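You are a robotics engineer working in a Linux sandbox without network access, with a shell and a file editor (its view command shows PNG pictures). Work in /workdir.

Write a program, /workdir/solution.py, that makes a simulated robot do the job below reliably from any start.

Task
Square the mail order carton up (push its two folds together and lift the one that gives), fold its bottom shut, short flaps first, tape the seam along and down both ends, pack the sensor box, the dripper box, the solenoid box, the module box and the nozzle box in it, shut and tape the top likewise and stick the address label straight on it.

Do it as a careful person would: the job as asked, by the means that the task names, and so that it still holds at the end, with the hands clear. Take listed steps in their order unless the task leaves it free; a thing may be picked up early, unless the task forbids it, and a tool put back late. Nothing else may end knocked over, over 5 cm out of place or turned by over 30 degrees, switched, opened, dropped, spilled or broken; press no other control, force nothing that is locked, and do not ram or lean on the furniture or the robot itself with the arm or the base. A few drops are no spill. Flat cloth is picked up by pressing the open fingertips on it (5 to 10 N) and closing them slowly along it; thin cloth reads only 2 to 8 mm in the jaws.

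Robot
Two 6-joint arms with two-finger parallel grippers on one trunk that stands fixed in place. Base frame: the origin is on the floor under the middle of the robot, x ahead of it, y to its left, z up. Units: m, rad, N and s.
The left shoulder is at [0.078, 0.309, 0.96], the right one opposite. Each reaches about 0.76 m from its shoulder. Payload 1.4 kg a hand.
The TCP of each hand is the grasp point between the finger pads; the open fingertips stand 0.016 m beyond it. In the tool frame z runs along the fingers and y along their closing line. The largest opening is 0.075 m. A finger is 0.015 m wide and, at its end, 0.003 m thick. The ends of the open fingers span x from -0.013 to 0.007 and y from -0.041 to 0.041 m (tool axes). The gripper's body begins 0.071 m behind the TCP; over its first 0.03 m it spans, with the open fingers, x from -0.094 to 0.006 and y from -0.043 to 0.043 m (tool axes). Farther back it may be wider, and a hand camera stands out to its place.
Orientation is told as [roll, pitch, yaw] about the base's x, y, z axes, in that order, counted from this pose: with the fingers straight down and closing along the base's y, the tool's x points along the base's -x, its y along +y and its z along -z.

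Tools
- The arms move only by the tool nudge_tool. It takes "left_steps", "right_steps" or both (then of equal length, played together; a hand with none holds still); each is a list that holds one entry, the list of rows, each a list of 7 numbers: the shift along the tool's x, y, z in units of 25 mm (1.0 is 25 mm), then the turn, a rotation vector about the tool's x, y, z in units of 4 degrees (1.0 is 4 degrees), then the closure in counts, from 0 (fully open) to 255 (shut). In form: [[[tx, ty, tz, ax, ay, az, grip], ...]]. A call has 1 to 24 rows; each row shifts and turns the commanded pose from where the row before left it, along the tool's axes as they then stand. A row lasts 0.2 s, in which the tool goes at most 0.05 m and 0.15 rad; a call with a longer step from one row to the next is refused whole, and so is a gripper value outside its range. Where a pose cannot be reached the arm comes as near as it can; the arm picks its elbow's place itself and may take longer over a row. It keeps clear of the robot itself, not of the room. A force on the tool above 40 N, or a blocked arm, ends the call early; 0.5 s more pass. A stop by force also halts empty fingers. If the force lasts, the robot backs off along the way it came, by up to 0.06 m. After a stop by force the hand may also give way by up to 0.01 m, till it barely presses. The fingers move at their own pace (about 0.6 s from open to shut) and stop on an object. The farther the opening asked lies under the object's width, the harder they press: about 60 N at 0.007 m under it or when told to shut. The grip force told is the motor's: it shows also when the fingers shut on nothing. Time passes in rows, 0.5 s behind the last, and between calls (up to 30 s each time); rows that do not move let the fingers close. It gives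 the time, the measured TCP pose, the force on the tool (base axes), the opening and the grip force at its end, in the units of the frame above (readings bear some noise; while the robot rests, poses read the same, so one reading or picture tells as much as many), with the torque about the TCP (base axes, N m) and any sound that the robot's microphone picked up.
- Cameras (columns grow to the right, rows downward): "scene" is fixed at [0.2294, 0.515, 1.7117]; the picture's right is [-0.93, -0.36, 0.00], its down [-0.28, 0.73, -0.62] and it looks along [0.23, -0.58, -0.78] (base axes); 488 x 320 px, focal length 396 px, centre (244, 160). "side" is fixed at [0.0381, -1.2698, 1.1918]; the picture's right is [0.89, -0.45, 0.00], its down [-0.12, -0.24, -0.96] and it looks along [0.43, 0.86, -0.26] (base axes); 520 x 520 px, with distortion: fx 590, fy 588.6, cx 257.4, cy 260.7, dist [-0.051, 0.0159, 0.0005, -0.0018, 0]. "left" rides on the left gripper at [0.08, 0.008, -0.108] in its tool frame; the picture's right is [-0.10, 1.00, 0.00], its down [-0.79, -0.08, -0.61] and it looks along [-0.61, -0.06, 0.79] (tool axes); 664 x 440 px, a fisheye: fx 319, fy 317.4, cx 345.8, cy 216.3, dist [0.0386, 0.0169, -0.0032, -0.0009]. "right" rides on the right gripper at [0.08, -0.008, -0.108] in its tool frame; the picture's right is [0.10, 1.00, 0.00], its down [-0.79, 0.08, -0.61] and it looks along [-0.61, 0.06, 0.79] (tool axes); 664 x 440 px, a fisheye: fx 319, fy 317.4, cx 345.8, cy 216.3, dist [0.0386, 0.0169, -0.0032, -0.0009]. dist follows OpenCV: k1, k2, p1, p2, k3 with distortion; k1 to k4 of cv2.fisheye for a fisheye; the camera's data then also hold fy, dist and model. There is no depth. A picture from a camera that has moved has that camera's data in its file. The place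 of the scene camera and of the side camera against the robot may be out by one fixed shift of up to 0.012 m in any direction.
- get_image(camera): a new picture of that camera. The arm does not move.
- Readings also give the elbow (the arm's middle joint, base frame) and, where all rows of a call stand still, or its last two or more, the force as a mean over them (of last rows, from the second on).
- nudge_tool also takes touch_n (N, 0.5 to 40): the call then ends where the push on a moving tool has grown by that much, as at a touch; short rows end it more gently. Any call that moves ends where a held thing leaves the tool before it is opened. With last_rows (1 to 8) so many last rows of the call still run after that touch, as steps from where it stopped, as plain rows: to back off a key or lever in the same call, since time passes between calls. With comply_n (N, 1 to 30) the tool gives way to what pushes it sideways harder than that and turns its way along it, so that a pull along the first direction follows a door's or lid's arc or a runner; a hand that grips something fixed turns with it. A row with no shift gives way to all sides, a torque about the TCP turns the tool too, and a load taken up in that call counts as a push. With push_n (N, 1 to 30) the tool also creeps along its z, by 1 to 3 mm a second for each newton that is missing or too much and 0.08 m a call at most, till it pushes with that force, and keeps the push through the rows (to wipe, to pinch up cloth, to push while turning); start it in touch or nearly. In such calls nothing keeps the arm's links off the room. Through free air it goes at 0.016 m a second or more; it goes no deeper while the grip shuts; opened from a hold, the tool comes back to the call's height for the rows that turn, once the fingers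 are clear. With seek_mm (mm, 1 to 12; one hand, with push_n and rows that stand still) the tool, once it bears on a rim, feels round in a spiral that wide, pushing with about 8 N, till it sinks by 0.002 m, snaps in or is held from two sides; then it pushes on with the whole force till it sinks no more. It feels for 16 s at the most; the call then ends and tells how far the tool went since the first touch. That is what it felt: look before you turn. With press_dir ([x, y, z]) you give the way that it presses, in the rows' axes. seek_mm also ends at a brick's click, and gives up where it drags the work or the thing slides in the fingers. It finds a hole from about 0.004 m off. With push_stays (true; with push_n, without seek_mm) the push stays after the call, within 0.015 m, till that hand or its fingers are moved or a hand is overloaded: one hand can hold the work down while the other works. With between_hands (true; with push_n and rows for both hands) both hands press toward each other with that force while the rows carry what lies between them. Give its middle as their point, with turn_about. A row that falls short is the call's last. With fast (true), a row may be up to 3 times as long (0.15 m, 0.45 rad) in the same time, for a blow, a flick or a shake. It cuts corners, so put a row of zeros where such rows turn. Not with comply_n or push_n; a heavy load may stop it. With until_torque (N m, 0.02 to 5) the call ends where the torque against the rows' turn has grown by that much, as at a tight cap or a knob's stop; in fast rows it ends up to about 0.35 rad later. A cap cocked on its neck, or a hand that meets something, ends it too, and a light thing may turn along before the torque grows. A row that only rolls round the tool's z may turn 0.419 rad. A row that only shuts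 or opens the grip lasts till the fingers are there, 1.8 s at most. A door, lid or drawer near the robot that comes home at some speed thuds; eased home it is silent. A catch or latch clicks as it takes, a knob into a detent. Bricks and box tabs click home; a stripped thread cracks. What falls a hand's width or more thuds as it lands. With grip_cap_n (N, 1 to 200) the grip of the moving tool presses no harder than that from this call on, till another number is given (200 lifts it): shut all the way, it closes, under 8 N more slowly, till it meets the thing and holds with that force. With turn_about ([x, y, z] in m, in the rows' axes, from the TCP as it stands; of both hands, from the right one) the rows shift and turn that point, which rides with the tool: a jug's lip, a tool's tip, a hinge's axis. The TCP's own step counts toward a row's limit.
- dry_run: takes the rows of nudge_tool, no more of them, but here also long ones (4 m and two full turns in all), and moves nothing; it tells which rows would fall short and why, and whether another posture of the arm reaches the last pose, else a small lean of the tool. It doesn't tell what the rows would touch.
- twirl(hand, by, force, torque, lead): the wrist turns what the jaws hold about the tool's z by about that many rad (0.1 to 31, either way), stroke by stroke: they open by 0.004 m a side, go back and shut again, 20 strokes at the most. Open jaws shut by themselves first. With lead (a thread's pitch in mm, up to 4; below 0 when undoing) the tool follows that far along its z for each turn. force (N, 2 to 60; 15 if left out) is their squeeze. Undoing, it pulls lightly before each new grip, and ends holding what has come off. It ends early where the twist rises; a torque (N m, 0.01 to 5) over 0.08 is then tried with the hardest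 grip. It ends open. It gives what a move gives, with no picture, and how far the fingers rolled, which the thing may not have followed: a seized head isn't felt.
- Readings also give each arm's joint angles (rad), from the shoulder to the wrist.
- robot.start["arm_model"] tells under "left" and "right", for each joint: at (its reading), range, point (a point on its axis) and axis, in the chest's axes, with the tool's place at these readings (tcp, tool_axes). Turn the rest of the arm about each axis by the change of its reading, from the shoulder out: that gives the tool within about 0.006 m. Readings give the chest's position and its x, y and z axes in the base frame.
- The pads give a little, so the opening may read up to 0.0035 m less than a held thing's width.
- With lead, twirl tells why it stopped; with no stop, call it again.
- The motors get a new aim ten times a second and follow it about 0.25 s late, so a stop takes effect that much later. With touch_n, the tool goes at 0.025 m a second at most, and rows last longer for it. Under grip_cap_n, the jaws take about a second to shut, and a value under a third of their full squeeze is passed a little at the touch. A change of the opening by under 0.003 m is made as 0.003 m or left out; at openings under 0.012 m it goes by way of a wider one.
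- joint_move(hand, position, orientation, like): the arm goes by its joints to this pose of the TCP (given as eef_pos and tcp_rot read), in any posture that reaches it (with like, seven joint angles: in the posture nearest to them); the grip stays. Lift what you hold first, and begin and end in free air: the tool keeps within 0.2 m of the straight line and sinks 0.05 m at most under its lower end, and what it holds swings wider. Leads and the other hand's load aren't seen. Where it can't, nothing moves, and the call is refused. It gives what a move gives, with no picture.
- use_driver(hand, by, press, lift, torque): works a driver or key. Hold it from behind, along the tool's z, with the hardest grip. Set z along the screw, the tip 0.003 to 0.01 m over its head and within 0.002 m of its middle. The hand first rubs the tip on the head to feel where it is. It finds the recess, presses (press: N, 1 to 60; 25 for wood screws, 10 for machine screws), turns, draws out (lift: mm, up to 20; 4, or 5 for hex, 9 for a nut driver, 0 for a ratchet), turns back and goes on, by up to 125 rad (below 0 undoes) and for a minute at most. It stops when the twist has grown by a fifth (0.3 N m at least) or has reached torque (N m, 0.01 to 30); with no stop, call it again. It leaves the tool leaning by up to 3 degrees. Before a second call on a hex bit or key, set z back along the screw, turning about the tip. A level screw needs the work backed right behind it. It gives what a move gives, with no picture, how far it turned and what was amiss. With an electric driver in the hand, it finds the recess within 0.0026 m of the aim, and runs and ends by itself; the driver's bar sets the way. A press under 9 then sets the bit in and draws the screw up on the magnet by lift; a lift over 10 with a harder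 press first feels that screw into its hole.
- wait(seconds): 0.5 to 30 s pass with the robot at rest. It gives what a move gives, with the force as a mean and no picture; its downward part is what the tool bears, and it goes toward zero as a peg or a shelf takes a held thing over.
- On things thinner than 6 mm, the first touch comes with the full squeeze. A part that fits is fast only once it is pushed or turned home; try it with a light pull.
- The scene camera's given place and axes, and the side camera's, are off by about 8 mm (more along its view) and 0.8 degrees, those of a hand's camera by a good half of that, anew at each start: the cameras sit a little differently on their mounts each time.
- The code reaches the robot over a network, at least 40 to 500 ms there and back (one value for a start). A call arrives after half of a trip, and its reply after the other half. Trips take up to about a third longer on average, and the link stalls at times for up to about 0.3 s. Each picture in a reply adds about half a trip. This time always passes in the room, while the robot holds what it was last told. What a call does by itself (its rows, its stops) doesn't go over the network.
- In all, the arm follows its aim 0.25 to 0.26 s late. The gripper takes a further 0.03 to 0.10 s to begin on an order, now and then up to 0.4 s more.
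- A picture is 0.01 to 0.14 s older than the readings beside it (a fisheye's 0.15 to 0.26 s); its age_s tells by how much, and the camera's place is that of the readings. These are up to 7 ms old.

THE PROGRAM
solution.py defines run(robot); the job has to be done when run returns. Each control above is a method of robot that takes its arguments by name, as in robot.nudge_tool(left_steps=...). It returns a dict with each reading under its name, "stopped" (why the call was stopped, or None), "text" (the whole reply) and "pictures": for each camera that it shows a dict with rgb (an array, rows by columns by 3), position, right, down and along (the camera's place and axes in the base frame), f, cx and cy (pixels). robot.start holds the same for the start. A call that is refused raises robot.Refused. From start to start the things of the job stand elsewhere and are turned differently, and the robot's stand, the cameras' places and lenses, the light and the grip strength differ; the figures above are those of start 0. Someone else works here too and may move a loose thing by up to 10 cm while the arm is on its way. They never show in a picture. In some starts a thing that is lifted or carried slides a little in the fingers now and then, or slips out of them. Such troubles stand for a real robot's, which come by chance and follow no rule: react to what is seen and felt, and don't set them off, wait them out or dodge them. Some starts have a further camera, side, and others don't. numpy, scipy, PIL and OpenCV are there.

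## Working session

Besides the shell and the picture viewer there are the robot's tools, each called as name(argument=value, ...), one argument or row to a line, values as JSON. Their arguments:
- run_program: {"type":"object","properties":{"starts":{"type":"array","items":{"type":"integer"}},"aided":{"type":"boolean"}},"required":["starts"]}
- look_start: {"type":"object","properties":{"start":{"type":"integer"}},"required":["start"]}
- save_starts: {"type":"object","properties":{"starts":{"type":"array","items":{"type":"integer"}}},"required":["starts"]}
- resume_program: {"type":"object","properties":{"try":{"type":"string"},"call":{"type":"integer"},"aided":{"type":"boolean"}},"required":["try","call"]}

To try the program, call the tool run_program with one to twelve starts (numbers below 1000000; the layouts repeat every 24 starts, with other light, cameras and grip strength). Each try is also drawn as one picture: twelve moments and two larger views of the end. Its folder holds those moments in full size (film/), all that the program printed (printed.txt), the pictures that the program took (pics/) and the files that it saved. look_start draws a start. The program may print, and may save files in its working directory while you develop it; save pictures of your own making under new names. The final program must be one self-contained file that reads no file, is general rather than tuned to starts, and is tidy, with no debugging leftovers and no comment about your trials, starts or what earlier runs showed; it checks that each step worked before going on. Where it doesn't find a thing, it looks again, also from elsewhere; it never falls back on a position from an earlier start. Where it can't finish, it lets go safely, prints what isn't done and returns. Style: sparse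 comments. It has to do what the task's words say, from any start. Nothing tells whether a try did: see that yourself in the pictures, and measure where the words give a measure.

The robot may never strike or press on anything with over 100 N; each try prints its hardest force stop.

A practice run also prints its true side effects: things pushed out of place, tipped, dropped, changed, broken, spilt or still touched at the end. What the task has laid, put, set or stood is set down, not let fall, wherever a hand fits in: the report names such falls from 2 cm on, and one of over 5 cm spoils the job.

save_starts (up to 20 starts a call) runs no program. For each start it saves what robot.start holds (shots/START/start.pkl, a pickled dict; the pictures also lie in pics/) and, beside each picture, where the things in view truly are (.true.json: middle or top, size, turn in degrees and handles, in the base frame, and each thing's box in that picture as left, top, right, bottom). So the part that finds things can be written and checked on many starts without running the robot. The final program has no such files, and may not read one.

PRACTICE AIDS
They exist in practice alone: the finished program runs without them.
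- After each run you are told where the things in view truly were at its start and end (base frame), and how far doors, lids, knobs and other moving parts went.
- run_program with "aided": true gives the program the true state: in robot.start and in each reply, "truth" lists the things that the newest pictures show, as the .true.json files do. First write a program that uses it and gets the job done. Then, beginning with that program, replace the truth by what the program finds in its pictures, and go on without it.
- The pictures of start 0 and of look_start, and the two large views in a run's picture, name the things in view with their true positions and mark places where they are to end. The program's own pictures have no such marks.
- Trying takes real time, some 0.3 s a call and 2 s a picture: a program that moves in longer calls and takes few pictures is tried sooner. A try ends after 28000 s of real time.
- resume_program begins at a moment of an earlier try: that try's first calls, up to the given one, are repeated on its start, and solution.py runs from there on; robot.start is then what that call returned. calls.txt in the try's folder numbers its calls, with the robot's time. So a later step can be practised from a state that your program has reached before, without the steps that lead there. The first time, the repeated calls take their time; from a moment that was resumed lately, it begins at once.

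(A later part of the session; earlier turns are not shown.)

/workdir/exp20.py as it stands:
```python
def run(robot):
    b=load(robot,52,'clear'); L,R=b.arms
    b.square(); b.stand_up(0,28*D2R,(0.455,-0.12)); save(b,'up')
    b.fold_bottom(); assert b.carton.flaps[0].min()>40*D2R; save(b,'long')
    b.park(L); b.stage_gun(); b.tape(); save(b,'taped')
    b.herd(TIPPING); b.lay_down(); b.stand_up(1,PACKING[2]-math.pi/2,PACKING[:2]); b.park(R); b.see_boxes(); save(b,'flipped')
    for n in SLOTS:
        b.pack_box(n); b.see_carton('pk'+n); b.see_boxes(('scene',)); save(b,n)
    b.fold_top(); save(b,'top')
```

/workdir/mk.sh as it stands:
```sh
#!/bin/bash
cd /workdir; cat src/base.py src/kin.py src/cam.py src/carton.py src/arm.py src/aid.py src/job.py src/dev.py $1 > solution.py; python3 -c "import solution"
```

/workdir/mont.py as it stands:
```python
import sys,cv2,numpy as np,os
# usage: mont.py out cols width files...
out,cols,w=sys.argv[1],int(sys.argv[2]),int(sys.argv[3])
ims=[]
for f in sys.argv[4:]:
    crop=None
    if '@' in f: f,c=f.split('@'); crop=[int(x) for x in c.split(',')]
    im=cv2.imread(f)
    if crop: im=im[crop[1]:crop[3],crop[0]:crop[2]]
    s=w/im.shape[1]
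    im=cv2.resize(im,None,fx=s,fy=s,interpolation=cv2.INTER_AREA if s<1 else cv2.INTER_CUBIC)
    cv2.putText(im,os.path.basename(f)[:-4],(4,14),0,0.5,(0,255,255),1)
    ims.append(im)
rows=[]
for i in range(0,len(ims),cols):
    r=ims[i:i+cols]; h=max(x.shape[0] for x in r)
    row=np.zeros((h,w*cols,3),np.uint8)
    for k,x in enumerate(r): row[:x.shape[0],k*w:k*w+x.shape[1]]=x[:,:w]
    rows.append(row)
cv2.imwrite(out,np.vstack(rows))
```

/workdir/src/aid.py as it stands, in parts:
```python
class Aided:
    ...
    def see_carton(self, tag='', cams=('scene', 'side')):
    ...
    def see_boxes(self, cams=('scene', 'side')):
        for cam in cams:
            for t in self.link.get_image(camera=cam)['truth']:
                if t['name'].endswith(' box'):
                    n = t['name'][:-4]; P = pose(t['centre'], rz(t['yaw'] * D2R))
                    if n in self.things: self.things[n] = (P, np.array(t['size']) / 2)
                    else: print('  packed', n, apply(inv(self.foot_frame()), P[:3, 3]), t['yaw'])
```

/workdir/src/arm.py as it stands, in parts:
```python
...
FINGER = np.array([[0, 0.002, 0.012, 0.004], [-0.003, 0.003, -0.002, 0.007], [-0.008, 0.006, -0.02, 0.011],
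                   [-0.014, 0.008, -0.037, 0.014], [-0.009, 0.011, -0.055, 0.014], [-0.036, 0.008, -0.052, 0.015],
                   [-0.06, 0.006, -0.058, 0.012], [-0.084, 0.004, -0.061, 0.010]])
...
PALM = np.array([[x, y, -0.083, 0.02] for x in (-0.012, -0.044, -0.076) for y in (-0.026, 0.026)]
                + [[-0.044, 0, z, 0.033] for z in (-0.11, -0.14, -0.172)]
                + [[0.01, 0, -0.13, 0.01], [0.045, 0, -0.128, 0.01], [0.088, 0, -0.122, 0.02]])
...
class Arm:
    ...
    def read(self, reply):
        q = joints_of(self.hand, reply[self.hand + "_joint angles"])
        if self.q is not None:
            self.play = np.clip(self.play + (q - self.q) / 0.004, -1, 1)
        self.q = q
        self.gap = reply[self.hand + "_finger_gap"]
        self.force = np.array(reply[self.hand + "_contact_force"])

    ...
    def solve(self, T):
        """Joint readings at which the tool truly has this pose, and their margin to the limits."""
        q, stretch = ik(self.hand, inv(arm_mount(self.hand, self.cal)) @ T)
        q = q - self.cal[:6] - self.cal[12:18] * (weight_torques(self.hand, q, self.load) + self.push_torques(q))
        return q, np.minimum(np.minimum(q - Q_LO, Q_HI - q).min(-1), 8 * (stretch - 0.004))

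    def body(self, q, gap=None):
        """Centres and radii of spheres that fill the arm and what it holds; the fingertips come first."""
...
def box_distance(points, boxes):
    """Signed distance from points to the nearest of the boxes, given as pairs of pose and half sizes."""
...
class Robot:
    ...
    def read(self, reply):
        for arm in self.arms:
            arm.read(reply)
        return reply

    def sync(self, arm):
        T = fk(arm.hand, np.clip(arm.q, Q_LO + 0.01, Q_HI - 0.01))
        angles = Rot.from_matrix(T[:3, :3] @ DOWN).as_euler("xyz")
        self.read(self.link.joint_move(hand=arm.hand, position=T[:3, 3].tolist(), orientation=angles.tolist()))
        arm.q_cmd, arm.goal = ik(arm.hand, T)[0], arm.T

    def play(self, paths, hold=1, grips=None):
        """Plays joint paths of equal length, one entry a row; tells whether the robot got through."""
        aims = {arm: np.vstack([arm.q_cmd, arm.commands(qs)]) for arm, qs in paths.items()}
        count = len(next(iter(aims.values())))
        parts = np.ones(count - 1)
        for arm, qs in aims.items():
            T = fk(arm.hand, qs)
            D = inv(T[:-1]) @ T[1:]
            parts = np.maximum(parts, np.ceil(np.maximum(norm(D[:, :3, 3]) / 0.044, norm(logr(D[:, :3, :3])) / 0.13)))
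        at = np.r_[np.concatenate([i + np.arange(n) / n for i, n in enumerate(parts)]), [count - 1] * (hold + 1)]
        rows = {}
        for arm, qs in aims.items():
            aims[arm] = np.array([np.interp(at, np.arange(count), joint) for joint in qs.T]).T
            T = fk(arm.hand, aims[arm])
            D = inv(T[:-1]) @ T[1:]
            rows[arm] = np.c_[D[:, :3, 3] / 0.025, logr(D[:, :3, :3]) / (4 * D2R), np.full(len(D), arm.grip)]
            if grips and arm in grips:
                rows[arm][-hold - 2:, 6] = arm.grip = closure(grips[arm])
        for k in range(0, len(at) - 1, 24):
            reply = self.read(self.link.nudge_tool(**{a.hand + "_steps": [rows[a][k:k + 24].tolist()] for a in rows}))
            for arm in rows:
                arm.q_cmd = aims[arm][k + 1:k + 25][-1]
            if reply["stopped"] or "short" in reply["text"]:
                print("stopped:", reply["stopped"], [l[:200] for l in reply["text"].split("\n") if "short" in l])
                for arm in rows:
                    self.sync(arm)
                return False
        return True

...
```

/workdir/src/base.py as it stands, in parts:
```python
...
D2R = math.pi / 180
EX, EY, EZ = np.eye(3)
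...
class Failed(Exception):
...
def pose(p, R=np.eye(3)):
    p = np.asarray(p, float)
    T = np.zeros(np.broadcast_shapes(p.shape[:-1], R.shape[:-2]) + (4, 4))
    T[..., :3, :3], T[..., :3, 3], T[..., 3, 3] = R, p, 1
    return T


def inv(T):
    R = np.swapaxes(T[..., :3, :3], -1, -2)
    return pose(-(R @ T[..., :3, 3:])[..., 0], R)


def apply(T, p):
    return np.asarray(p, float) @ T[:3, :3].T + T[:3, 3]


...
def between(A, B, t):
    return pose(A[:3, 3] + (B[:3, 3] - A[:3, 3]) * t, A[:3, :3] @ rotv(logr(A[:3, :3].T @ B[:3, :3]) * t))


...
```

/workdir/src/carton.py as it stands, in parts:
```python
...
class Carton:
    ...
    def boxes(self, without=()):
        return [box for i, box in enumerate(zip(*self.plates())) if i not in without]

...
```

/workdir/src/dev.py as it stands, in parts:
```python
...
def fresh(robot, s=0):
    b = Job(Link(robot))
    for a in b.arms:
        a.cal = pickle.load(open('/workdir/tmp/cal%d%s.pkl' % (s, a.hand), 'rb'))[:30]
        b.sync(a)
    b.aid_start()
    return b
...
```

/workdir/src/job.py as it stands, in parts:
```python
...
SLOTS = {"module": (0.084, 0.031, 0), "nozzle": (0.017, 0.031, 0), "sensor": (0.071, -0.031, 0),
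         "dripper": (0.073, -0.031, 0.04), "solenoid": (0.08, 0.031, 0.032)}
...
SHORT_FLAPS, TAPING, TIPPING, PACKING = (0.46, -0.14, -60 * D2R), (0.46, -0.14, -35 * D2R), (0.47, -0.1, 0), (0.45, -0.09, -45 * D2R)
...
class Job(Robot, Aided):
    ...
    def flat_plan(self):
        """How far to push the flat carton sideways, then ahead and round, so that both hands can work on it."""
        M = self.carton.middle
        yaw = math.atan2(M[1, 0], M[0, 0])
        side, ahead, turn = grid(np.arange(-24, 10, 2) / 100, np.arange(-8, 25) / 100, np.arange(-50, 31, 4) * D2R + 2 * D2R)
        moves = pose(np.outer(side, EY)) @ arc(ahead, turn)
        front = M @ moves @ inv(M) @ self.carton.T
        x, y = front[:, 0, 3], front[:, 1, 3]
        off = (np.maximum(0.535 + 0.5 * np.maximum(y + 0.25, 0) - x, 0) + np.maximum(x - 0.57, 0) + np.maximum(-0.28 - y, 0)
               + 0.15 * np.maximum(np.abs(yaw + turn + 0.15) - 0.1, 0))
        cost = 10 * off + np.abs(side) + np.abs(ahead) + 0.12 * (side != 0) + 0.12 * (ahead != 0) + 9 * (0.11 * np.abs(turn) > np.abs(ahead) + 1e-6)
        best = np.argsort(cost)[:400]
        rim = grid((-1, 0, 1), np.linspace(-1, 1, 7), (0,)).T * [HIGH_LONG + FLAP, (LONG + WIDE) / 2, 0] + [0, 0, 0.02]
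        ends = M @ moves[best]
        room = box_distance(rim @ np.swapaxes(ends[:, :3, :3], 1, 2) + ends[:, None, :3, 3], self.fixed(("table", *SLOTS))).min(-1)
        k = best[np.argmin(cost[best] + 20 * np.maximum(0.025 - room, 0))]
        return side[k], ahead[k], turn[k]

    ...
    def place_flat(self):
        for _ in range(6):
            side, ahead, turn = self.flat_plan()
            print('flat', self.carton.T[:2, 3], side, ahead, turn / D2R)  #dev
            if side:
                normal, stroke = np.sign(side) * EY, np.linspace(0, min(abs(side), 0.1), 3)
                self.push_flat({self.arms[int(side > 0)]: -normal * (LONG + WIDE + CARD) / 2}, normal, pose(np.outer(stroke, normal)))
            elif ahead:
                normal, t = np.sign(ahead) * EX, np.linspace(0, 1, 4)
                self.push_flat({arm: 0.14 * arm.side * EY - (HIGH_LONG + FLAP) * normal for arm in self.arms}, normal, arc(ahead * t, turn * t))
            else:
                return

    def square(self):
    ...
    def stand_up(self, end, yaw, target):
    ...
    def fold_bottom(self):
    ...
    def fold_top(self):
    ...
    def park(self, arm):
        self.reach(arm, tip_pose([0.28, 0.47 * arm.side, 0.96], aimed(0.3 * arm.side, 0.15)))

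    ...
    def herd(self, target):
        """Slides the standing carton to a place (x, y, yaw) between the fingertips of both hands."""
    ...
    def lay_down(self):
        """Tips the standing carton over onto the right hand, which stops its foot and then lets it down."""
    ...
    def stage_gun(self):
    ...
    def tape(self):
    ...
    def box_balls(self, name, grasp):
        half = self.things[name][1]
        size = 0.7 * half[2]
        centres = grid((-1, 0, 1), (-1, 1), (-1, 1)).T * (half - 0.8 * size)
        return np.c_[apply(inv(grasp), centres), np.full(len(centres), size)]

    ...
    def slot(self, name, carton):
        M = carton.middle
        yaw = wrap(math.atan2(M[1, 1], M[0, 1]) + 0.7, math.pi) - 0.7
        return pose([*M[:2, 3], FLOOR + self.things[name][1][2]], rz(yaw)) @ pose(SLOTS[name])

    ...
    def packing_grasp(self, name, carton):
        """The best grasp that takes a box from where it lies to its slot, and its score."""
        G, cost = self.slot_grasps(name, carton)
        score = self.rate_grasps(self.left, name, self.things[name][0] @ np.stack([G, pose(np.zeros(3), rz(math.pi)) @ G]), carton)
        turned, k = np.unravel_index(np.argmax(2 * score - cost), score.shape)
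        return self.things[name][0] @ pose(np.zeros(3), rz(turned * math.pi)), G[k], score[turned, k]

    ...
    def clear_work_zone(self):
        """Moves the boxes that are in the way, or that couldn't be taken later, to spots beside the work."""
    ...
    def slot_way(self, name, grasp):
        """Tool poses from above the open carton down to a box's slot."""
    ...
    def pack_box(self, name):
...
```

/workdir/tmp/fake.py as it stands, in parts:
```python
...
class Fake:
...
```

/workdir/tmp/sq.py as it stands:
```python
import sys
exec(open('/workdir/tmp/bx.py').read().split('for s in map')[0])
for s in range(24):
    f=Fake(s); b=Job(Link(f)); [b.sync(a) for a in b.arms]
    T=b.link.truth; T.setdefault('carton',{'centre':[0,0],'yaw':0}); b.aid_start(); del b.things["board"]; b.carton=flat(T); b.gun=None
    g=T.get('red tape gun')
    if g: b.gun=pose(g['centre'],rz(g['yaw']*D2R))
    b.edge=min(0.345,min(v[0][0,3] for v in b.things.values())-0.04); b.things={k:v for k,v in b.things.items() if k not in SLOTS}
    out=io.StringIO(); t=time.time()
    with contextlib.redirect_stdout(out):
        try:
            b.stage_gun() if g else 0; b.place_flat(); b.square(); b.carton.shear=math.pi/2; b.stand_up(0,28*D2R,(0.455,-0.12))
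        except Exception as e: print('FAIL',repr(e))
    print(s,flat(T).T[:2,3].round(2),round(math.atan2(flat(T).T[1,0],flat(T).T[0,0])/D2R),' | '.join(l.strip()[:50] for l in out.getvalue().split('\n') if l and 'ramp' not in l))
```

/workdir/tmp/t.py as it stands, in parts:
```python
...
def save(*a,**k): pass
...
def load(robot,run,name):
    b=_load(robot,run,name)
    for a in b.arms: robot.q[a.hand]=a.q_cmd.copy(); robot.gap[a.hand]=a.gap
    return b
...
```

```bash
cd /workdir && python3 - <<'E'
s=open('src/job.py').read()
s=s.replace("np.arange(-8, 25) / 100, np.arange(-50, 31, 4)","np.arange(25) / 100, np.arange(-50, 31, 4)")
s=s.replace("+ np.maximum(-0.28 - y, 0)\n","+ np.maximum(-0.28 - y, 0)\n               + np.maximum(y + 0.19, 0)")
s=s.replace("+ np.maximum(y + 0.19, 0)               + 0.15","+ np.maximum(y + 0.19, 0) + 0.15")
s=s.replace("normal, t = np.sign(ahead) * EX, np.linspace(0, 1, 4)","normal, t = EX, np.linspace(0, 1, 4)")
open('src/job.py','w').write(s)
E
sed -n '/def flat_plan/,/return side/p' src/job.py; cat tmp/bx.py | head -40; ./mk.sh exp20.py && time python3 tmp/sq.py
```

```text
    def flat_plan(self):
        """How far to push the flat carton sideways, then ahead and round, so that both hands can work on it."""
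        M = self.carton.middle
        yaw = math.atan2(M[1, 0], M[0, 0])
        side, ahead, turn = grid(np.arange(-24, 10, 2) / 100, np.arange(25) / 100, np.arange(-50, 31, 4) * D2R + 2 * D2R)
        moves = pose(np.outer(side, EY)) @ arc(ahead, turn)
        front = M @ moves @ inv(M) @ self.carton.T
        x, y = front[:, 0, 3], front[:, 1, 3]
        off = (np.maximum(0.535 + 0.5 * np.maximum(y + 0.25, 0) - x, 0) + np.maximum(x - 0.57, 0) + np.maximum(-0.28 - y, 0)
               + np.maximum(y + 0.19, 0) + 0.15 * np.maximum(np.abs(yaw + turn + 0.15) - 0.1, 0))
        cost = 10 * off + np.abs(side) + np.abs(ahead) + 0.12 * (side != 0) + 0.12 * (ahead != 0) + 9 * (0.11 * np.abs(turn) > np.abs(ahead) + 1e-6)
        best = np.argsort(cost)[:400]
        rim = grid((-1, 0, 1), np.linspace(-1, 1, 7), (0,)).T * [HIGH_LONG + FLAP, (LONG + WIDE) / 2, 0] + [0, 0, 0.02]
        ends = M @ moves[best]
        room = box_distance(rim @ np.swapaxes(ends[:, :3, :3], 1, 2) + ends[:, None, :3, 3], self.fixed(("table", *SLOTS))).min(-1)
        k = best[np.argmin(cost[best] + 20 * np.maximum(0.025 - room, 0))]
        return side[k], ahead[k], turn[k]
import sys
exec(open('/workdir/tmp/fake.py').read())
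sys.path.insert(0,'/workdir/tmp'); os.chdir('/workdir/tmp')
import io,contextlib
def flat(T):
    pl=Carton(np.eye(4)).plates()[0]; idx=[];P=[]
    for n,t in T.items():
        w=n.split()
        if w[0]=='carton' and 'now' in t: idx.append(WALLS.index(w[1]) + {'wall': 0, 'bottom': 4, 'top': 8}[w[2]]); P.append(t['centre'])
    loc=pl[idx,:2,3]; P=np.array(P)[:,:2]; a,b=loc-loc.mean(0),P-P.mean(0); yaw=math.atan2((a[:,0]*b[:,1]-a[:,1]*b[:,0]).sum(),(a*b).sum())
    return Carton(pose([*(P.mean(0)-rz(yaw)[:2,:2]@loc.mean(0)),TABLE+CARD/2],rz(yaw)))
Job.see_carton=lambda *a,**k:None
def errs(b): pass
Job.see_boxes=lambda *a:None
for s in map(int,sys.argv[1:]):
    f=Fake(s); b=Job(Link(f)); [b.sync(a) for a in b.arms]
    T=b.link.truth; T.setdefault('carton',{'centre':[0,0],'yaw':0}); b.aid_start(); b.carton=flat(T); b.gun=None
    b.edge=min(0.345,min(v[0][0,3] for v in b.things.values())-0.04); b.rim=max(0.38,max(v[0][1,3] for v in b.things.values())+0.05)
    out=io.StringIO(); t=time.time()
    with contextlib.redirect_stdout(out):
        try:
            b.clear_work_zone(); print('LEFT',[n for n in SLOTS if b.in_the_way(n)])
            b.carton=standing(PACKING)
            for n in SLOTS: b.pack_box(n)
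        except Exception as e: print('FAIL',repr(e))
    print(s,'%.0fs'%(time.time()-t),' | '.join(l.replace('restage ','').replace('left ','L').replace('right ','R') for l in out.getvalue().split('\n') if l and not l.startswith('took') and not l.endswith(' 1.0')))
0 [ 0.53 -0.2 ] 0 flat [ 0.53  -0.195] 0.0 0.02 -8.0 | flat [ 0.562 -0.197] 0.0 0.0 0.0
1 [ 0.48 -0.2 ] 5 flat [ 0.48  -0.203] 0.0 0.05 -20.0 | flat [ 0.559 -0.211] 0.0 0.0 0.0
2 [ 0.5  -0.17] 8 flat [ 0.502 -0.171] -0.02 0.04 -16.0 | flat [ 0.504 -0.191] 0.0 0.04 -16.0 | flat [ 0.568 -0.191] 0.0 0.0 0.0
3 [ 0.53 -0.25] 0 flat [ 0.53  -0.245] 0.0 0.01 -4.000000000000001 | flat [ 0.546 -0.246] 0.0 0.0 0.0
4 [ 0.46 -0.24] 18 flat [ 0.46  -0.242] 0.0 0.05 -24.0 | flat [ 0.545 -0.233] 0.0 0.0 0.0
5 [ 0.53 -0.21] -11 flat [ 0.528 -0.208] 0.0 0.03 0.0 | flat [ 0.558 -0.214] 0.0 0.0 0.0
6 [ 0.46 -0.13] 31 flat [ 0.461 -0.129] -0.1 0.04 -20.0 | flat [ 0.512 -0.215] 0.0 0.04 -20.0 | flat [ 0.577 -0.19 ] 0.0 0.0 0.0 | tight lifting the fold right -0.17 -0.03 | reach right -0.03 [-0.651  1.712 -1.333 -0.795 -1. | reach right -0.03 [-0.651  1.712 -1.332 -0.794 -1.
7 [ 0.4  -0.12] 15 flat [ 0.402 -0.117] -0.1 0.09 -27.999999999999996 | flat [ 0.429 -0.213] 0.0 0.09 -27.999999999999996 | flat [ 0.559 -0.21 ] 0.0 0.0 0.0
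8 [ 0.37 -0.13] 10 flat [ 0.366 -0.134] -0.06 0.15 -24.0 | flat [ 0.376 -0.193] 0.0 0.15 -24.0 | flat [ 0.561 -0.199] 0.0 0.0 0.0
9 [ 0.5  -0.16] -26 flat [ 0.502 -0.161] 0.0 0.09 12.0 | flat [ 0.569 -0.185] 0.0 0.0 0.0
10 [ 0.53 -0.22] 8 flat [ 0.525 -0.219] 0.0 0.03 -12.0 | flat [ 0.573 -0.217] 0.0 0.0 0.0
11 [ 0.46 -0.1 ] -3 flat [ 0.459 -0.104] -0.08 0.09 -12.0 | flat [ 0.456 -0.184] 0.0 0.09 -12.0 | flat [ 0.562 -0.2  ] 0.0 0.0 0.0
12 [ 0.47 -0.06] 13 flat [ 0.473 -0.06 ] -0.14 0.04 -16.0 | flat [ 0.496 -0.158] -0.04 0.04 -16.0 | flat [ 0.506 -0.197] 0.0 0.04 -16.0 | flat [ 0.569 -0.191] 0.0 0.0 0.0
13 [ 0.48 -0.1 ] 0 flat [ 0.48  -0.095] -0.1 0.07 -12.0 | flat [ 0.48  -0.195] 0.0 0.07 -8.0 | flat [ 0.562 -0.201] 0.0 0.0 0.0
14 [ 0.53 -0.2 ] 0 flat [ 0.53  -0.195] 0.0 0.02 -8.0 | flat [ 0.562 -0.197] 0.0 0.0 0.0
15 [ 0.48 -0.15] 0 flat [ 0.48  -0.145] -0.04 0.07 -12.0 | flat [ 0.48  -0.185] 0.0 0.07 -12.0 | flat [ 0.567 -0.194] 0.0 0.0 0.0
16 [ 0.48 -0.05] 0 flat [ 0.48  -0.045] -0.14 0.07 -12.0 | flat [ 0.48  -0.145] -0.04 0.07 -12.0 | flat [ 0.48  -0.185] 0.0 0.07 -12.0 | flat [ 0.567 -0.194] 0.0 0.0 0.0
17 [ 0.48 -0.2 ] 0 flat [ 0.48  -0.195] 0.0 0.07 -8.0 | flat [ 0.562 -0.201] 0.0 0.0 0.0
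18 [ 0.47 -0.14] 13 flat [ 0.47  -0.139] -0.06 0.05 -24.0 | flat [ 0.484 -0.198] 0.0 0.05 -24.0 | flat [ 0.569 -0.196] 0.0 0.0 0.0
19 [ 0.41 -0.22] -3 flat [ 0.413 -0.217] 0.0 0.12 -8.0 | flat [ 0.544 -0.233] 0.0 0.0 0.0
20 [ 0.48 -0.22] 2 flat [ 0.485 -0.217] 0.0 0.04 -16.0 | flat [ 0.548 -0.225] 0.0 0.0 0.0
21 [ 0.5  -0.22] 8 flat [ 0.505 -0.225] 0.0 0.03 -12.0 | flat [ 0.553 -0.223] 0.0 0.0 0.0
22 [ 0.5  -0.27] 7 flat [ 0.497 -0.266] 0.0 0.04 -16.0 | flat [ 0.56  -0.267] 0.0 0.0 0.0
23 [ 0.37 -0.18] 18 flat [ 0.37  -0.184] -0.02 0.14 -32.0 | flat [ 0.376 -0.203] 0.0 0.14 -32.0 | flat [ 0.561 -0.197] 0.0 0.0 0.0
real	0m32.186s
user	0m29.577s
sys	0m2.756s
```

```bash
cd /workdir && python3 - <<'E'
s=open('src/arm.py').read()
s=s.replace("""                for arm in rows:
                    self.sync(arm)
                return False
        return True
""","""                for arm in rows:
                    self.sync(arm)
                raise Failed("a move was stopped")
""")
s=s.replace('''one entry a row; tells whether the robot got through."""''','''one entry a row."""''')
open('src/arm.py','w').write(s)
E
cat > exp21.py <<'E'
def run(robot):
    b=fresh(robot); L,R=b.arms
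    b.stage_gun(); b.clear_work_zone(); save(b,'clear')
    b.place_flat(); save(b,'flat')
    b.square(); b.stand_up(0,28*D2R,(0.455,-0.12)); save(b,'up')
    b.fold_bottom(); assert b.carton.flaps[0].min()>40*D2R; save(b,'long')
    b.tape(); save(b,'taped')
    b.herd(TIPPING); b.lay_down(); b.stand_up(1,PACKING[2]-math.pi/2,PACKING[:2]); b.park(R); b.see_boxes(); save(b,'flipped')
    for n in SLOTS:
        b.pack_box(n); b.see_carton('pk'+n); b.see_boxes(('scene',)); save(b,n)
    b.fold_top(); save(b,'top')
E
./mk.sh exp21.py
```

```text
(no output)
```

run_program(
  starts=[0],
  aided=true,
)

```text
start 0: the program crashed; ended at 734 s after 387 calls; force stops 0; side effects: none; picture: runs/053_start0/film.png
truly, at the start (base frame, m): mail order carton middle [0.53, -0.195, 0.742], turned -90.0 degrees; sensor box middle [0.725, -0.097, 0.76], turned -152.0 degrees; mail order carton inside top [0.485, -0.195, 0.828], turned -90.0 degrees; dripper box middle [0.408, 0.034, 0.757], turned 169.0 degrees; solenoid box middle [0.668, 0.163, 0.76], turned 23.0 degrees; module box middle [0.424, 0.176, 0.756], turned -95.0 degrees; nozzle box middle [0.62, -0.018, 0.755], turned 13.0 degrees; address label middle [0.705, 0.045, 0.815], turned -90.0 degrees; mail order carton front bottom flap middle [0.436, -0.195, 0.742], turned to 0.0 degrees (shut 90.0, open 0.0); mail order carton left bottom flap middle [0.44, -0.16, 0.749], turned to 0.0 degrees (shut 90.0, open 0.0); mail order carton back bottom flap middle [0.436, -0.365, 0.752], turned to 0.0 degrees (shut 90.0, open 0.0); mail order carton left wall middle [0.53, -0.16, 0.749], turned to 2.0 degrees (shut 90.0, open 0.0); mail order carton right bottom flap middle [0.44, -0.4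, 0.745], turned to -0.0 degrees (shut 90.0, open 0.0); mail order carton back wall middle [0.53, -0.365, 0.752], turned to 178.0 degrees (shut 90.0, open 0.0); mail order carton right wall middle [0.53, -0.4, 0.745], turned to 2.0 degrees (shut 90.0, open 0.0); mail order carton left top flap middle [0.62, -0.16, 0.749], turned to 0.0 degrees (shut 90.0, open 0.0)
truly, at the end (base frame, m): mail order carton middle [0.527, -0.051, 0.792], turned -47.0 degrees; sensor box middle [0.545, 0.174, 0.76], turned -166.0 degrees; mail order carton inside top [0.464, -0.11, 0.748], turned -47.0 degrees; dripper box middle [0.414, 0.322, 0.757], turned -176.0 degrees; solenoid box middle [0.542, 0.325, 0.76], turned -176.0 degrees; module box middle [0.525, -0.128, 0.763], turned -46.0 degrees; nozzle box middle [0.455, -0.049, 0.762], turned -49.0 degrees; address label middle [0.705, 0.045, 0.815], turned -90.0 degrees; mail order carton front top flap middle [0.528, -0.05, 0.886], turned to -1.5 degrees (shut 90.0, open 0.0); mail order carton back top flap middle [0.405, -0.174, 0.886], turned to 0.2 degrees (shut 90.0, open 0.0); mail order carton right top flap middle [0.549, -0.202, 0.882], turned to -0.0 degrees (shut 90.0, open 0.0); mail order carton left top flap middle [0.41, -0.051, 0.859], turned to 62.0 degrees (shut 90.0, open 0.0); mail order carton back wall middle [0.405, -0.175, 0.792], turned to 92.3 degrees (shut 90.0, open 0.0); mail order carton right wall middle [0.549, -0.202, 0.792], turned to 87.8 degrees (shut 90.0, open 0.0); mail order carton left wall middle [0.383, -0.024, 0.792], turned to 87.7 degrees (shut 90.0, open 0.0); mail order carton right bottom flap middle [0.519, -0.171, 0.746], turned to 89.9 degrees (shut 90.0, open 0.0)
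truly, parts that move: mail order carton front bottom flap turns from 90 (shut) to 0 (open) degrees: 0 at the start, -2.1 to 90.3 on the way, 90.2 at the end; mail order carton left bottom flap turns from 90 (shut) to 0 (open) degrees: 0 at the start, -1.2 to 151.7 on the way, 89.9 at the end; mail order carton back bottom flap turns from 90 (shut) to 0 (open) degrees: 0 at the start, -2.6 to 90.3 on the way, 90.2 at the end; mail order carton left wall turns from 90 (shut) to 0 (open) degrees: 2 at the start, 2 to 91.4 on the way, 87.7 at the end; mail order carton right bottom flap turns from 90 (shut) to 0 (open) degrees: -0 at the start, -0.3 to 142.5 on the way, 89.9 at the end; mail order carton back wall turns from 90 (shut) to 0 (open) degrees: 178 at the start, 45.1 to 178 on the way, 92.3 at the end; mail order carton right wall turns from 90 (shut) to 0 (open) degrees: 2 at the start, 2 to 134.9 on the way, 87.8 at the end; mail order carton left top flap turns from 90 (shut) to 0 (open) degrees: 0 at the start, 0 to 110.5 on the way, 62 at the end
ar 88 flaps [90 90 90 91] [2 0 0 1]
[328 631s] tip20 mid [ 0.526 -0.167  0.9  ] X [ 0.    0.42 -0.91] Y [-1.    0.01  0.  ] shear 88 flaps [90 90 90 91] [2 0 0 1]
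[331 635s] tip46 mid [ 0.526 -0.234  0.893] X [ 0.01  0.76 -0.65] Y [-1.    0.01  0.  ] shear 88 flaps [90 90 90 90] [2 0 0 1]
[334 637s] tip70 mid [ 0.524 -0.283  0.876] X [ 0.02  0.9  -0.43] Y [-1.    0.02  0.  ] shear 88 flaps [90 90 90 90] [2 0 0 1]
[337 640s] lies mid [ 0.519 -0.313  0.829] X [ 0.05  1.   -0.  ] Y [-1.    0.05  0.  ] shear 88 flaps [90 90 90 90] [2 0 0 1]
[348 664s] stands mid [ 0.448 -0.094  0.792] X [0. 0. 1.] Y [-0.71  0.71  0.  ] shear 88 flaps [90 90 90 90] [1 0 0 1]
checkpoint flipped call 351
pack module 1.0
   tight reaching into the carton left 0.17
took module 0.0413 [-0.6 -0.1 -3.6]
      l err mm [-4.  3. 22.] deg [1. 1. 0.] F [ 0.7 -1.1 16.7] gap 0.0413
      r err mm [-2. 10.  2.] deg [ 0. -0. -1.] F [ 2.7 -1.5  1.6] gap 0.0
[368 702s] pkmodule mid [ 0.463 -0.11   0.792] X [-0. -0.  1.] Y [-0.68  0.73 -0.  ] shear 88 flaps [90 90 90 90] [-2  0  0 54]
  packed module [0.051 0.033 0.023] -46.0
checkpoint module call 369
pack nozzle 1.0
   tight reaching into the carton left 0.1
took nozzle 0.039 [-0.9 -0.1 -3.4]
      l err mm [ 7. -7. 34.] deg [-2. -2.  0.] F [ 0.2 -1.4 13.3] gap 0.039
      r err mm [-2. 10.  2.] deg [ 0. -0. -1.] F [ 3.7 -1.1  2.6] gap 0.0
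[386 733s] pknozzle mid [ 0.466 -0.113  0.792] X [-0.  0.  1.] Y [-0.68  0.73 -0.  ] shear 88 flaps [90 90 90 90] [-2  0  0 62]
  packed module [0.051 0.033 0.023] -46.0
  packed nozzle [-0.054  0.035  0.022] -49.0
checkpoint nozzle call 387
pack sensor 1.0
   tight reaching into the carton left -1.44
Traceback (most recent call last):
  File "solution.py", line 1601, in run
    b.pack_box(n); b.see_carton('pk'+n); b.see_boxes(('scene',)); save(b,n)
    ~~~~~~~~~~^^^
  File "solution.py", line 1457, in pack_box
    way = self.slot_way(name, grasp)
  File "solution.py", line 1443, in slot_way
    way = self.thread(L, options, [avoid] * 5, [()] * 5, 2 * self.things[name][1][1], what="reaching into the carton")
  File "solution.py", line 644, in thread
    raise Failed("the %s arm has no posture for %s" % (arm.hand, what))
<run_path>.Failed: the left arm has no posture for reaching into the carton
```

```bash
cd /workdir && cat runs/053_start0/printed.txt | cut -c1-170 | head -90; ls runs/053_start0 | head -100 | tr '\n' ' '
```

```text
   tight turning the tape gun right -0.25 -0.05
stage 0.5200000000000001 -0.6599999999999999 10.0 29.999999999999996 [ 0.251  0.231  0.184  0.196  0.197  0.15  -0.042 -0.049 -0.05 ]
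restage solenoid left 0.73 [0. 0.]
took solenoid 0.0643 [-1.7 -0.5 -3.6]
   to [0.54  0.325]
restage dripper left 1.0 [0. 0.]
took dripper 0.0471 [-0.8 -0.6 -3.5]
   to [0.415 0.325]
restage nozzle right 1.0 [0. 0.]
took nozzle 0.039 [-1.3 -1.4 -2.9]
   to [0.515 0.1  ]
restage sensor right 0.32 [0. 0.]
took sensor 0.0492 [-0.2  0.2 -3.7]
   to [0.54  0.175]
restage nozzle left 1.0 [0. 0.]
took nozzle 0.0589 [-0.8  0.6 -2.1]
   to [0.515 0.075]
checkpoint clear call 87
flat [ 0.53  -0.195] 0.0 0.02 -8.0
[97 180s] pushed mid [ 0.552 -0.28   0.747] X [ 0.99 -0.1   0.  ] Y [ 0.1   0.99 -0.  ] shear 2 flaps [0 0 0 0] [0 0 0 0]
flat [ 0.561 -0.196] 0.0 0.0 0.0
checkpoint flat call 97
ramp 70.3426088995201 29.999999999999996 45.0 119.99999999999999
[117 224s] square mid [ 0.568 -0.194  0.829] X [ 0.99 -0.1   0.  ] Y [ 0.1   0.99 -0.  ] shear 91 flaps [ 0  0  0 -1] [0 0 0 0]
   tight standing the carton up left 0.5 0.1
[129 247s] stands mid [ 0.453 -0.113  0.876] X [ 0. -0. -1.] Y [-0.48  0.88 -0.  ] shear 87 flaps [ 0  0 -1 -1] [0 0 0 0]
checkpoint up call 129
slide right 0.8952802448803402
[139 263s] slid mid [ 0.462 -0.143  0.876] X [ 0. -0. -1.] Y [-0.49  0.87 -0.  ] shear 87 flaps [ 0  0 -1 -1] [0 0 0 0]
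crease 1 right 0.88 55.0
[147 283s] bent1 mid [ 0.461 -0.141  0.876] X [ 0. -0. -1.] Y [-0.49  0.87 -0.  ] shear 87 flaps [ 0 55 -1 -1] [1 0 0 0]
[152 289s] broken1 mid [ 0.465 -0.147  0.876] X [ 0. -0. -1.] Y [-0.48  0.87 -0.  ] shear 87 flaps [ 0 29 -1 -1] [1 0 0 0]
crease 3 right 1.0 55.0
[159 306s] bent3 mid [ 0.467 -0.15   0.877] X [ 0. -0. -1.] Y [-0.49  0.87 -0.  ] shear 86 flaps [-2 29 -1 55] [1 0 0 1]
[164 311s] broken3 mid [ 0.467 -0.148  0.876] X [-0.  0. -1.] Y [-0.5   0.87  0.  ] shear 86 flaps [-2 29 -1 29] [1 0 0 1]
[177 338s] held mid [ 0.465 -0.148  0.876] X [ 0. -0. -1.] Y [-0.49  0.87 -0.  ] shear 88 flaps [ -2 142  -2 152] [1 0 0 1]
[180 341s] short mid [ 0.465 -0.148  0.876] X [ 0.  0. -1.] Y [-0.49  0.87  0.  ] shear 88 flaps [-2 96 -2 96] [1 0 0 1]
slide left 0.7200545337068358
[190 358s] slid mid [ 0.459 -0.143  0.876] X [-0. -0. -1.] Y [-0.82  0.57 -0.  ] shear 88 flaps [-1 85 -1 91] [1 0 0 1]
crease 0 left 1.0 45.0
[200 376s] bent0 mid [ 0.459 -0.136  0.876] X [ 0. -0. -1.] Y [-0.81  0.58 -0.  ] shear 88 flaps [44 85 -1 91] [0 0 0 1]
[205 382s] broken0 mid [ 0.454 -0.144  0.876] X [-0. -0. -1.] Y [-0.82  0.57 -0.  ] shear 88 flaps [21 85 -1 91] [0 0 0 1]
crease 2 right 0.91 65.0
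[216 412s] bent2 mid [ 0.453 -0.145  0.876] X [-0.  0. -1.] Y [-0.82  0.57  0.  ] shear 90 flaps [21 88 64 91] [0 0 2 1]
[221 418s] broken2 mid [ 0.454 -0.14   0.876] X [ 0.  0. -1.] Y [-0.83  0.56  0.  ] shear 89 flaps [21 87 36 91] [0 0 2 1]
[235 447s] held mid [ 0.455 -0.139  0.876] X [ 0. -0. -1.] Y [-0.83  0.56 -0.  ] shear 90 flaps [90 91 90 91] [1 0 2 1]
[238 450s] long mid [ 0.459 -0.141  0.876] X [ 0.  0. -1.] Y [-0.83  0.56 -0.  ] shear 88 flaps [53 90 53 91] [1 0 0 1]
checkpoint long call 238
   reach right -0.05 [-0.873  1.205 -0.767 -0.511 -0.054  2.108]
   reach right -0.05 [-0.872  1.169 -0.856 -0.388 -0.061  2.109]
few parts seen
hold 1.0 0.036 [-0.93   0.577 -0.139 -1.342 -0.24  -0.155]
   [261] heard: rip
   [262] heard: rip
   [263] heard: rip
   [265] heard: rip
   [266] heard: rip
   [270] heard: rip
   [271] heard: rip
   [272] heard: rip, rip
hold 1.0 0.041 [-0.552  0.738 -0.331 -1.247  0.649 -0.175]
   [279] heard: rip
   [283] heard: rip
   [284] heard: rip
   [286] heard: snap
   reach right -0.05 [-0.872  1.173 -0.833 -0.416 -0.061  2.109]
   reach right -0.05 [-0.874  1.185 -0.784 -0.475 -0.054  2.107]
few parts seen
checkpoint taped call 301
wall left 1.0 -40.0 40.0 0.021745213196799982
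wall right -1.0 0.0 29.999999999999996 0.016248179224343927
[316 609s] herded mid [ 0.526 -0.1    0.877] X [-0. -0. -1.] Y [-1.  0.  0.] shear 88 flaps [90 90 90 91] [1 0 0 1]
ramp [38.353 41.206 38.353 40.073 47.905 50.642]
[325 629s] tip16 mid [ 0.526 -0.167  0.9  ] X [ 0.    0.42 -0.91] Y [-1.    0.01 -0.  ] shear 88 flaps [90 90 90 91] [2 0 0 1]
[328 631s] tip20 mid [ 0.526 -0.167  0.9  ] X [ 0.    0.42 -0.91] Y [-1.    0.01  0.  ] shear 88 flaps [90 90 90 91] [2 0 0 1]
[331 635s] tip46 mid [ 0.526 -0.234  0.893] X [ 0.01  0.76 -0.65] Y [-1.    0.01  0.  ] shear 88 flaps [90 90 90 90] [2 0 0 1]
[334 637s] tip70 mid [ 0.524 -0.283  0.876] X [ 0.02  0.9  -0.43] Y [-1.    0.02  0.  ] shear 88 flaps [90 90 90 90] [2 0 0 1]
[337 640s] lies mid [ 0.519 -0.313  0.829] X [ 0.05  1.   -0.  ] Y [-1.    0.05  0.  ] shear 88 flaps [90 90 90 90] [2 0 0 1]
[348 664s] stands mid [ 0.448 -0.094  0.792] X [0. 0. 1.] Y [-0.71  0.71  0.  ] shear 88 flaps [90 90 90 90] [1 0 0 1]
checkpoint flipped call 351
pack module 1.0
   tight reaching into the carton left 0.17
took module 0.0413 [-0.6 -0.1 -3.6]
      l err mm [-4.  3. 22.] deg [1. 1. 0.] F [ 0.7 -1.1 16.7] gap 0.0413
      r err mm [-2. 10.  2.] deg [ 0. -0. -1.] F [ 2.7 -1.5  1.6] gap 0.0
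[368 702s] pkmodule mid [ 0.463 -0.11   0.792] X [-0. -0.  1.] Y [-0.68  0.73 -0.  ] shear 88 flaps [90 90 90 90] [-2  0  0 54]
  packed module [0.051 0.033 0.023] -46.0
checkpoint module call 369
pack nozzle 1.0
   tight reaching into the carton left 0.1
bent0_scene.png bent0_side.png bent1_scene.png bent1_side.png bent2_scene.png bent2_side.png bent3_scene.png bent3_side.png broken0_scene.png broken0_side.png broken1_scene.png broken1_side.png broken2_scene.png broken2_side.png broken3_scene.png broken3_side.png calls.txt ck_clear.pkl ck_flat.pkl ck_flipped.pkl ck_long.pkl ck_module.pkl ck_nozzle.pkl ck_taped.pkl ck_up.pkl film film.png gun_scene.png gun_side.png held_scene.png held_side.png herded_scene.png herded_side.png lies_scene.png lies_side.png long_scene.png long_side.png pics pkmodule_scene.png pkmodule_side.png pknozzle_scene.png pknozzle_side.png printed.txt pushed_scene.png pushed_side.png short_scene.png short_side.png slid_scene.png slid_side.png solution.py square_scene.png square_side.png stands_scene.png stands_side.png taped_scene.png taped_side.png tip16_scene.png tip16_side.png tip20_scene.png tip20_side.png tip46_scene.png tip46_side.png tip70_scene.png tip70_side.png 
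```

View /workdir/runs/053_start0/film.png

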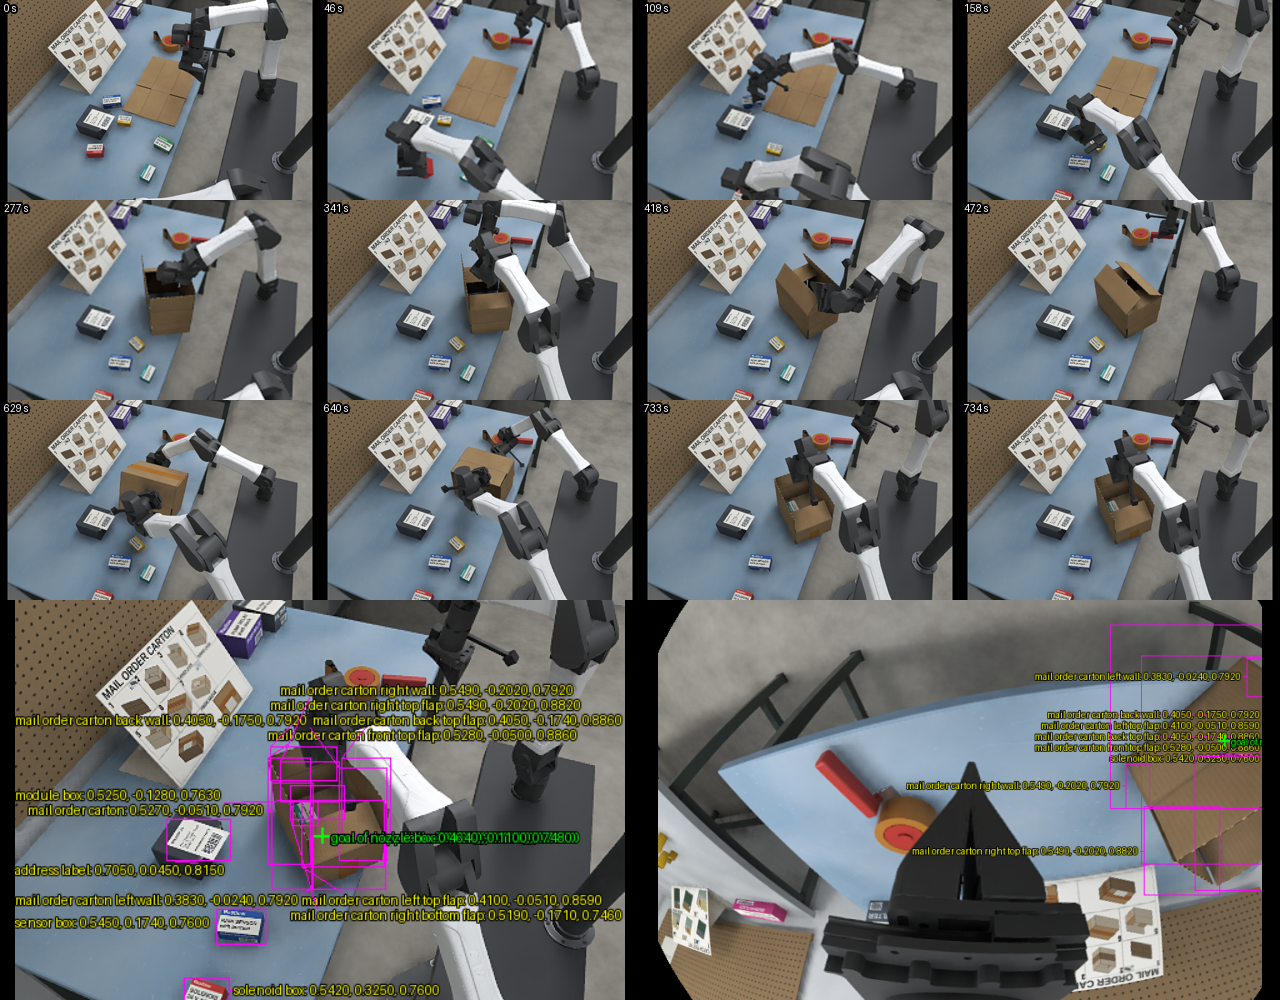

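```bash
cd /workdir && ls runs/053_start0/film; sed -n '350,387p' runs/053_start0/calls.txt | cut -c1-120; python3 mont.py tmp/m.png 2 640 runs/053_start0/pkmodule_side.png@150,150,450,450 runs/053_start0/pkmodule_scene.png@130,60,400,300
```

```text
00_0s.png
01_46s.png
02_109s.png
03_158s.png
04_277s.png
05_341s.png
06_418s.png
07_472s.png
08_629s.png
09_640s.png
10_733s.png
11_734s.png
350 667.5 s get_image
351 667.7 s get_image
352 673.2 s nudge_tool
353 674.4 s nudge_tool
354 675.4 s nudge_tool
355 676.5 s nudge_tool
356 678.3 s nudge_tool
357 681.5 s nudge_tool
358 683.1 s nudge_tool
359 687.2 s nudge_tool
360 691.0 s nudge_tool
361 691.9 s nudge_tool
362 693.0 s nudge_tool
363 694.0 s nudge_tool
364 696.8 s nudge_tool
365 697.8 s nudge_tool
366 702.0 s nudge_tool
367 702.1 s get_image
368 702.2 s get_image
369 702.4 s get_image
370 705.8 s nudge_tool
371 707.1 s nudge_tool
372 708.1 s nudge_tool
373 709.1 s nudge_tool
374 710.7 s nudge_tool
375 714.1 s nudge_tool
376 715.7 s nudge_tool
377 718.8 s nudge_tool
378 722.0 s nudge_tool
379 723.2 s nudge_tool
380 724.3 s nudge_tool
381 725.3 s nudge_tool
382 727.9 s nudge_tool
383 729.1 s nudge_tool
384 733.1 s nudge_tool
385 733.2 s get_image
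386 733.3 s get_image
387 733.5 s get_image
```

View /workdir/tmp/m.png

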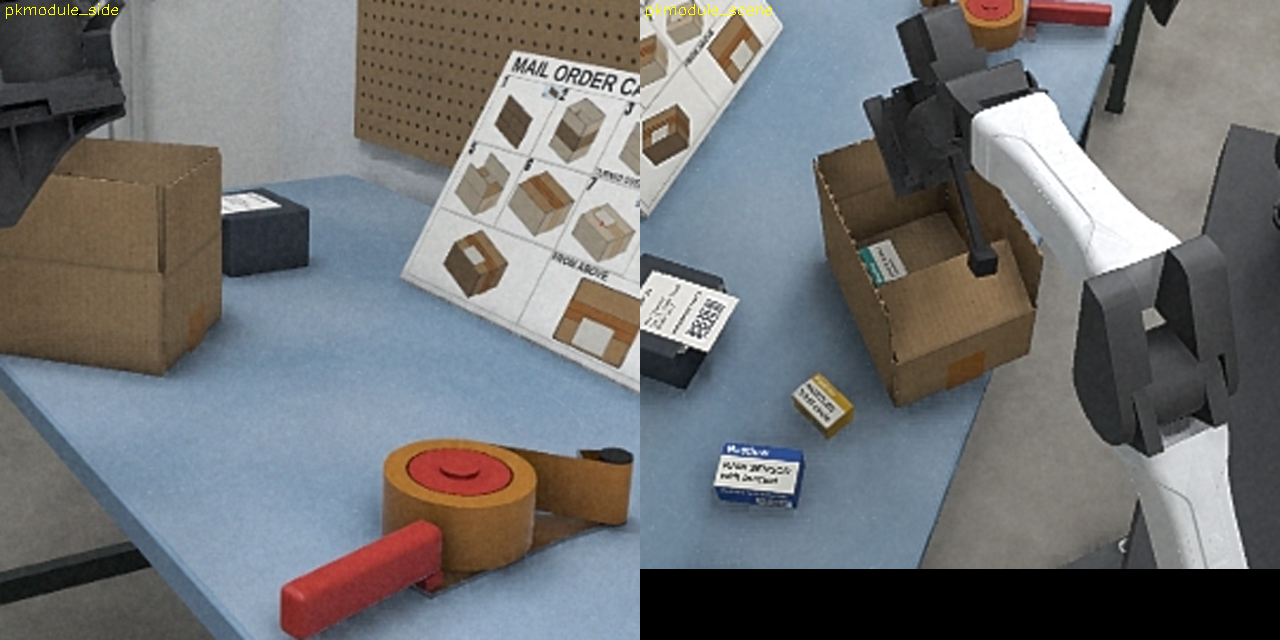

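```bash
cd /workdir && cat tmp/fake.py | head -40; cat > tmp/pk.py <<'E'
exec(open('/workdir/tmp/fake.py').read())
b=load(Fake(0),53,'flipped'); L=b.left
name='module'
P,grasp,score=b.packing_grasp(name,b.carton)
way=b.slot_way(name,grasp); L.held=b.box_balls(name,grasp)
F=b.slot(name,b.carton)@pose(-np.array(SLOTS[name])); F[2,3]=0
bx=b.carton.boxes()
for A,B in zip(way[:-1],way[1:]):
    for t in (0,.5):
        T=between(A,B,t); q,m=L.solve(T); c,r=L.body(q,0.042)
        G=inv(F)@T
        print(G[:3,3],'lean %.0f'%(math.atan2(G[0,2],-G[2,2])/D2R),'margin %.2f'%m,[(k,round(float((box_distance(c,[bx[k]])-r).min()),3),int((box_distance(c,[bx[k]])-r).argmin())) for k in (8,9,10,11,1,3)], 'cam',apply(G,[0.088,0,-0.122]))
print(len(FINGER)*2,len(PALM))
E
python3 tmp/pk.py
```

```text
# offline stand-in: ideal arms, truth follows the program's own belief
exec(open('/workdir/solution.py').read())
class Fake:
    class Refused(Exception): pass
    def __init__(self,s=0):
        self.start=pickle.load(open(f'/workdir/shots/{s}/start.pkl','rb'))
        self.start['truth']=sum((json.load(open(f))['things'] for f in glob.glob(f'/workdir/shots/{s}/pics/*.true.json')),[])
        self.q={h:joints_of(h,self.start[h+'_joint angles']) for h in SIDE}; self.gap={h:0.075 for h in SIDE}; self.rows=0
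    def reply(self):
        r={'stopped':None,'text':''}
        for h,q in self.q.items():
            s=-SIDE[h]; r[h+'_joint angles']=[s*q[0],q[1],0,q[2]+math.pi/2,q[3]+math.pi/2,s*q[4]+math.pi/2,s*q[5]]
            r[h+'_finger_gap']=self.gap[h]; r[h+'_contact_force']=[0,0,0]
        return r
    def joint_move(self,**k): return self.reply()
    def wait(self,**k): return self.reply()
    def nudge_tool(self,**k):
        for h in SIDE:
            if h+'_steps' in k:
                T=fk(h,self.q[h])
                for r in k[h+'_steps'][0]: T=T@pose(np.array(r[:3])*0.025,rotv(np.array(r[3:6])*4*D2R)); self.gap[h]=0.075*(1-r[6]/255)
                self.q[h]=ik(h,T)[0]; n=len(k[h+'_steps'][0])
        self.rows+=n
        return self.reply()
import json,glob
   tight reaching into the carton left 0.17
[ 0.01  -0.     0.985] lean 40 margin 0.26 [(8, 0.073, 30), (9, 0.071, 38), (10, 0.073, 28), (11, 0.078, 27), (1, 0.141, 38), (3, 0.164, 27)] cam [-0.136 -0.     1.022]
[ 0.005 -0.     0.968] lean 38 margin 0.28 [(8, 0.064, 0), (9, 0.066, 38), (10, 0.065, 1), (11, 0.067, 27), (1, 0.126, 38), (3, 0.153, 27)] cam [-0.139 -0.     1.011]
[0.   0.   0.95] lean 35 margin 0.29 [(8, 0.058, 0), (9, 0.065, 38), (10, 0.059, 3), (11, 0.057, 27), (1, 0.113, 38), (3, 0.142, 27)] cam [-0.142 -0.     0.999]
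[-0.005  0.005  0.932] lean 32 margin 0.31 [(8, 0.047, 4), (9, 0.07, 39), (10, 0.056, 5), (11, 0.047, 27), (1, 0.102, 38), (3, 0.13, 28)] cam [-0.145  0.005  0.988]
[-0.01   0.009  0.915] lean 30 margin 0.32 [(8, 0.037, 4), (9, 0.074, 39), (10, 0.056, 7), (11, 0.037, 27), (1, 0.094, 38), (3, 0.116, 28)] cam [-0.147  0.009  0.977]
[-0.015  0.015  0.895] lean 28 margin 0.33 [(8, 0.025, 6), (9, 0.079, 39), (10, 0.057, 9), (11, 0.026, 27), (1, 0.089, 38), (3, 0.102, 28)] cam [-0.149  0.015  0.963]
[-0.02   0.022  0.875] lean 25 margin 0.34 [(8, 0.016, 8), (9, 0.084, 39), (10, 0.06, 9), (11, 0.017, 27), (1, 0.088, 38), (3, 0.091, 28)] cam [-0.151  0.022  0.948]
[0.02  0.026 0.855] lean 30 margin 0.25 [(8, 0.011, 8), (9, 0.043, 39), (10, 0.065, 9), (11, -0.017, 27), (1, 0.045, 38), (3, 0.059, 27)] cam [-0.117  0.026  0.917]
[0.06  0.031 0.835] lean 35 margin 0.14 [(8, 0.006, 19), (9, 0.003, 39), (10, 0.069, 18), (11, 0.019, 27), (1, 0.003, 38), (3, 0.041, 27)] cam [-0.082  0.031  0.884]
[0.061 0.031 0.802] lean 35 margin 0.17 [(8, 0.007, 21), (9, 0.012, 14), (10, 0.069, 20), (11, 0.021, 27), (1, 0.002, 38), (3, 0.023, 27)] cam [-0.081  0.031  0.852]
16 12
```

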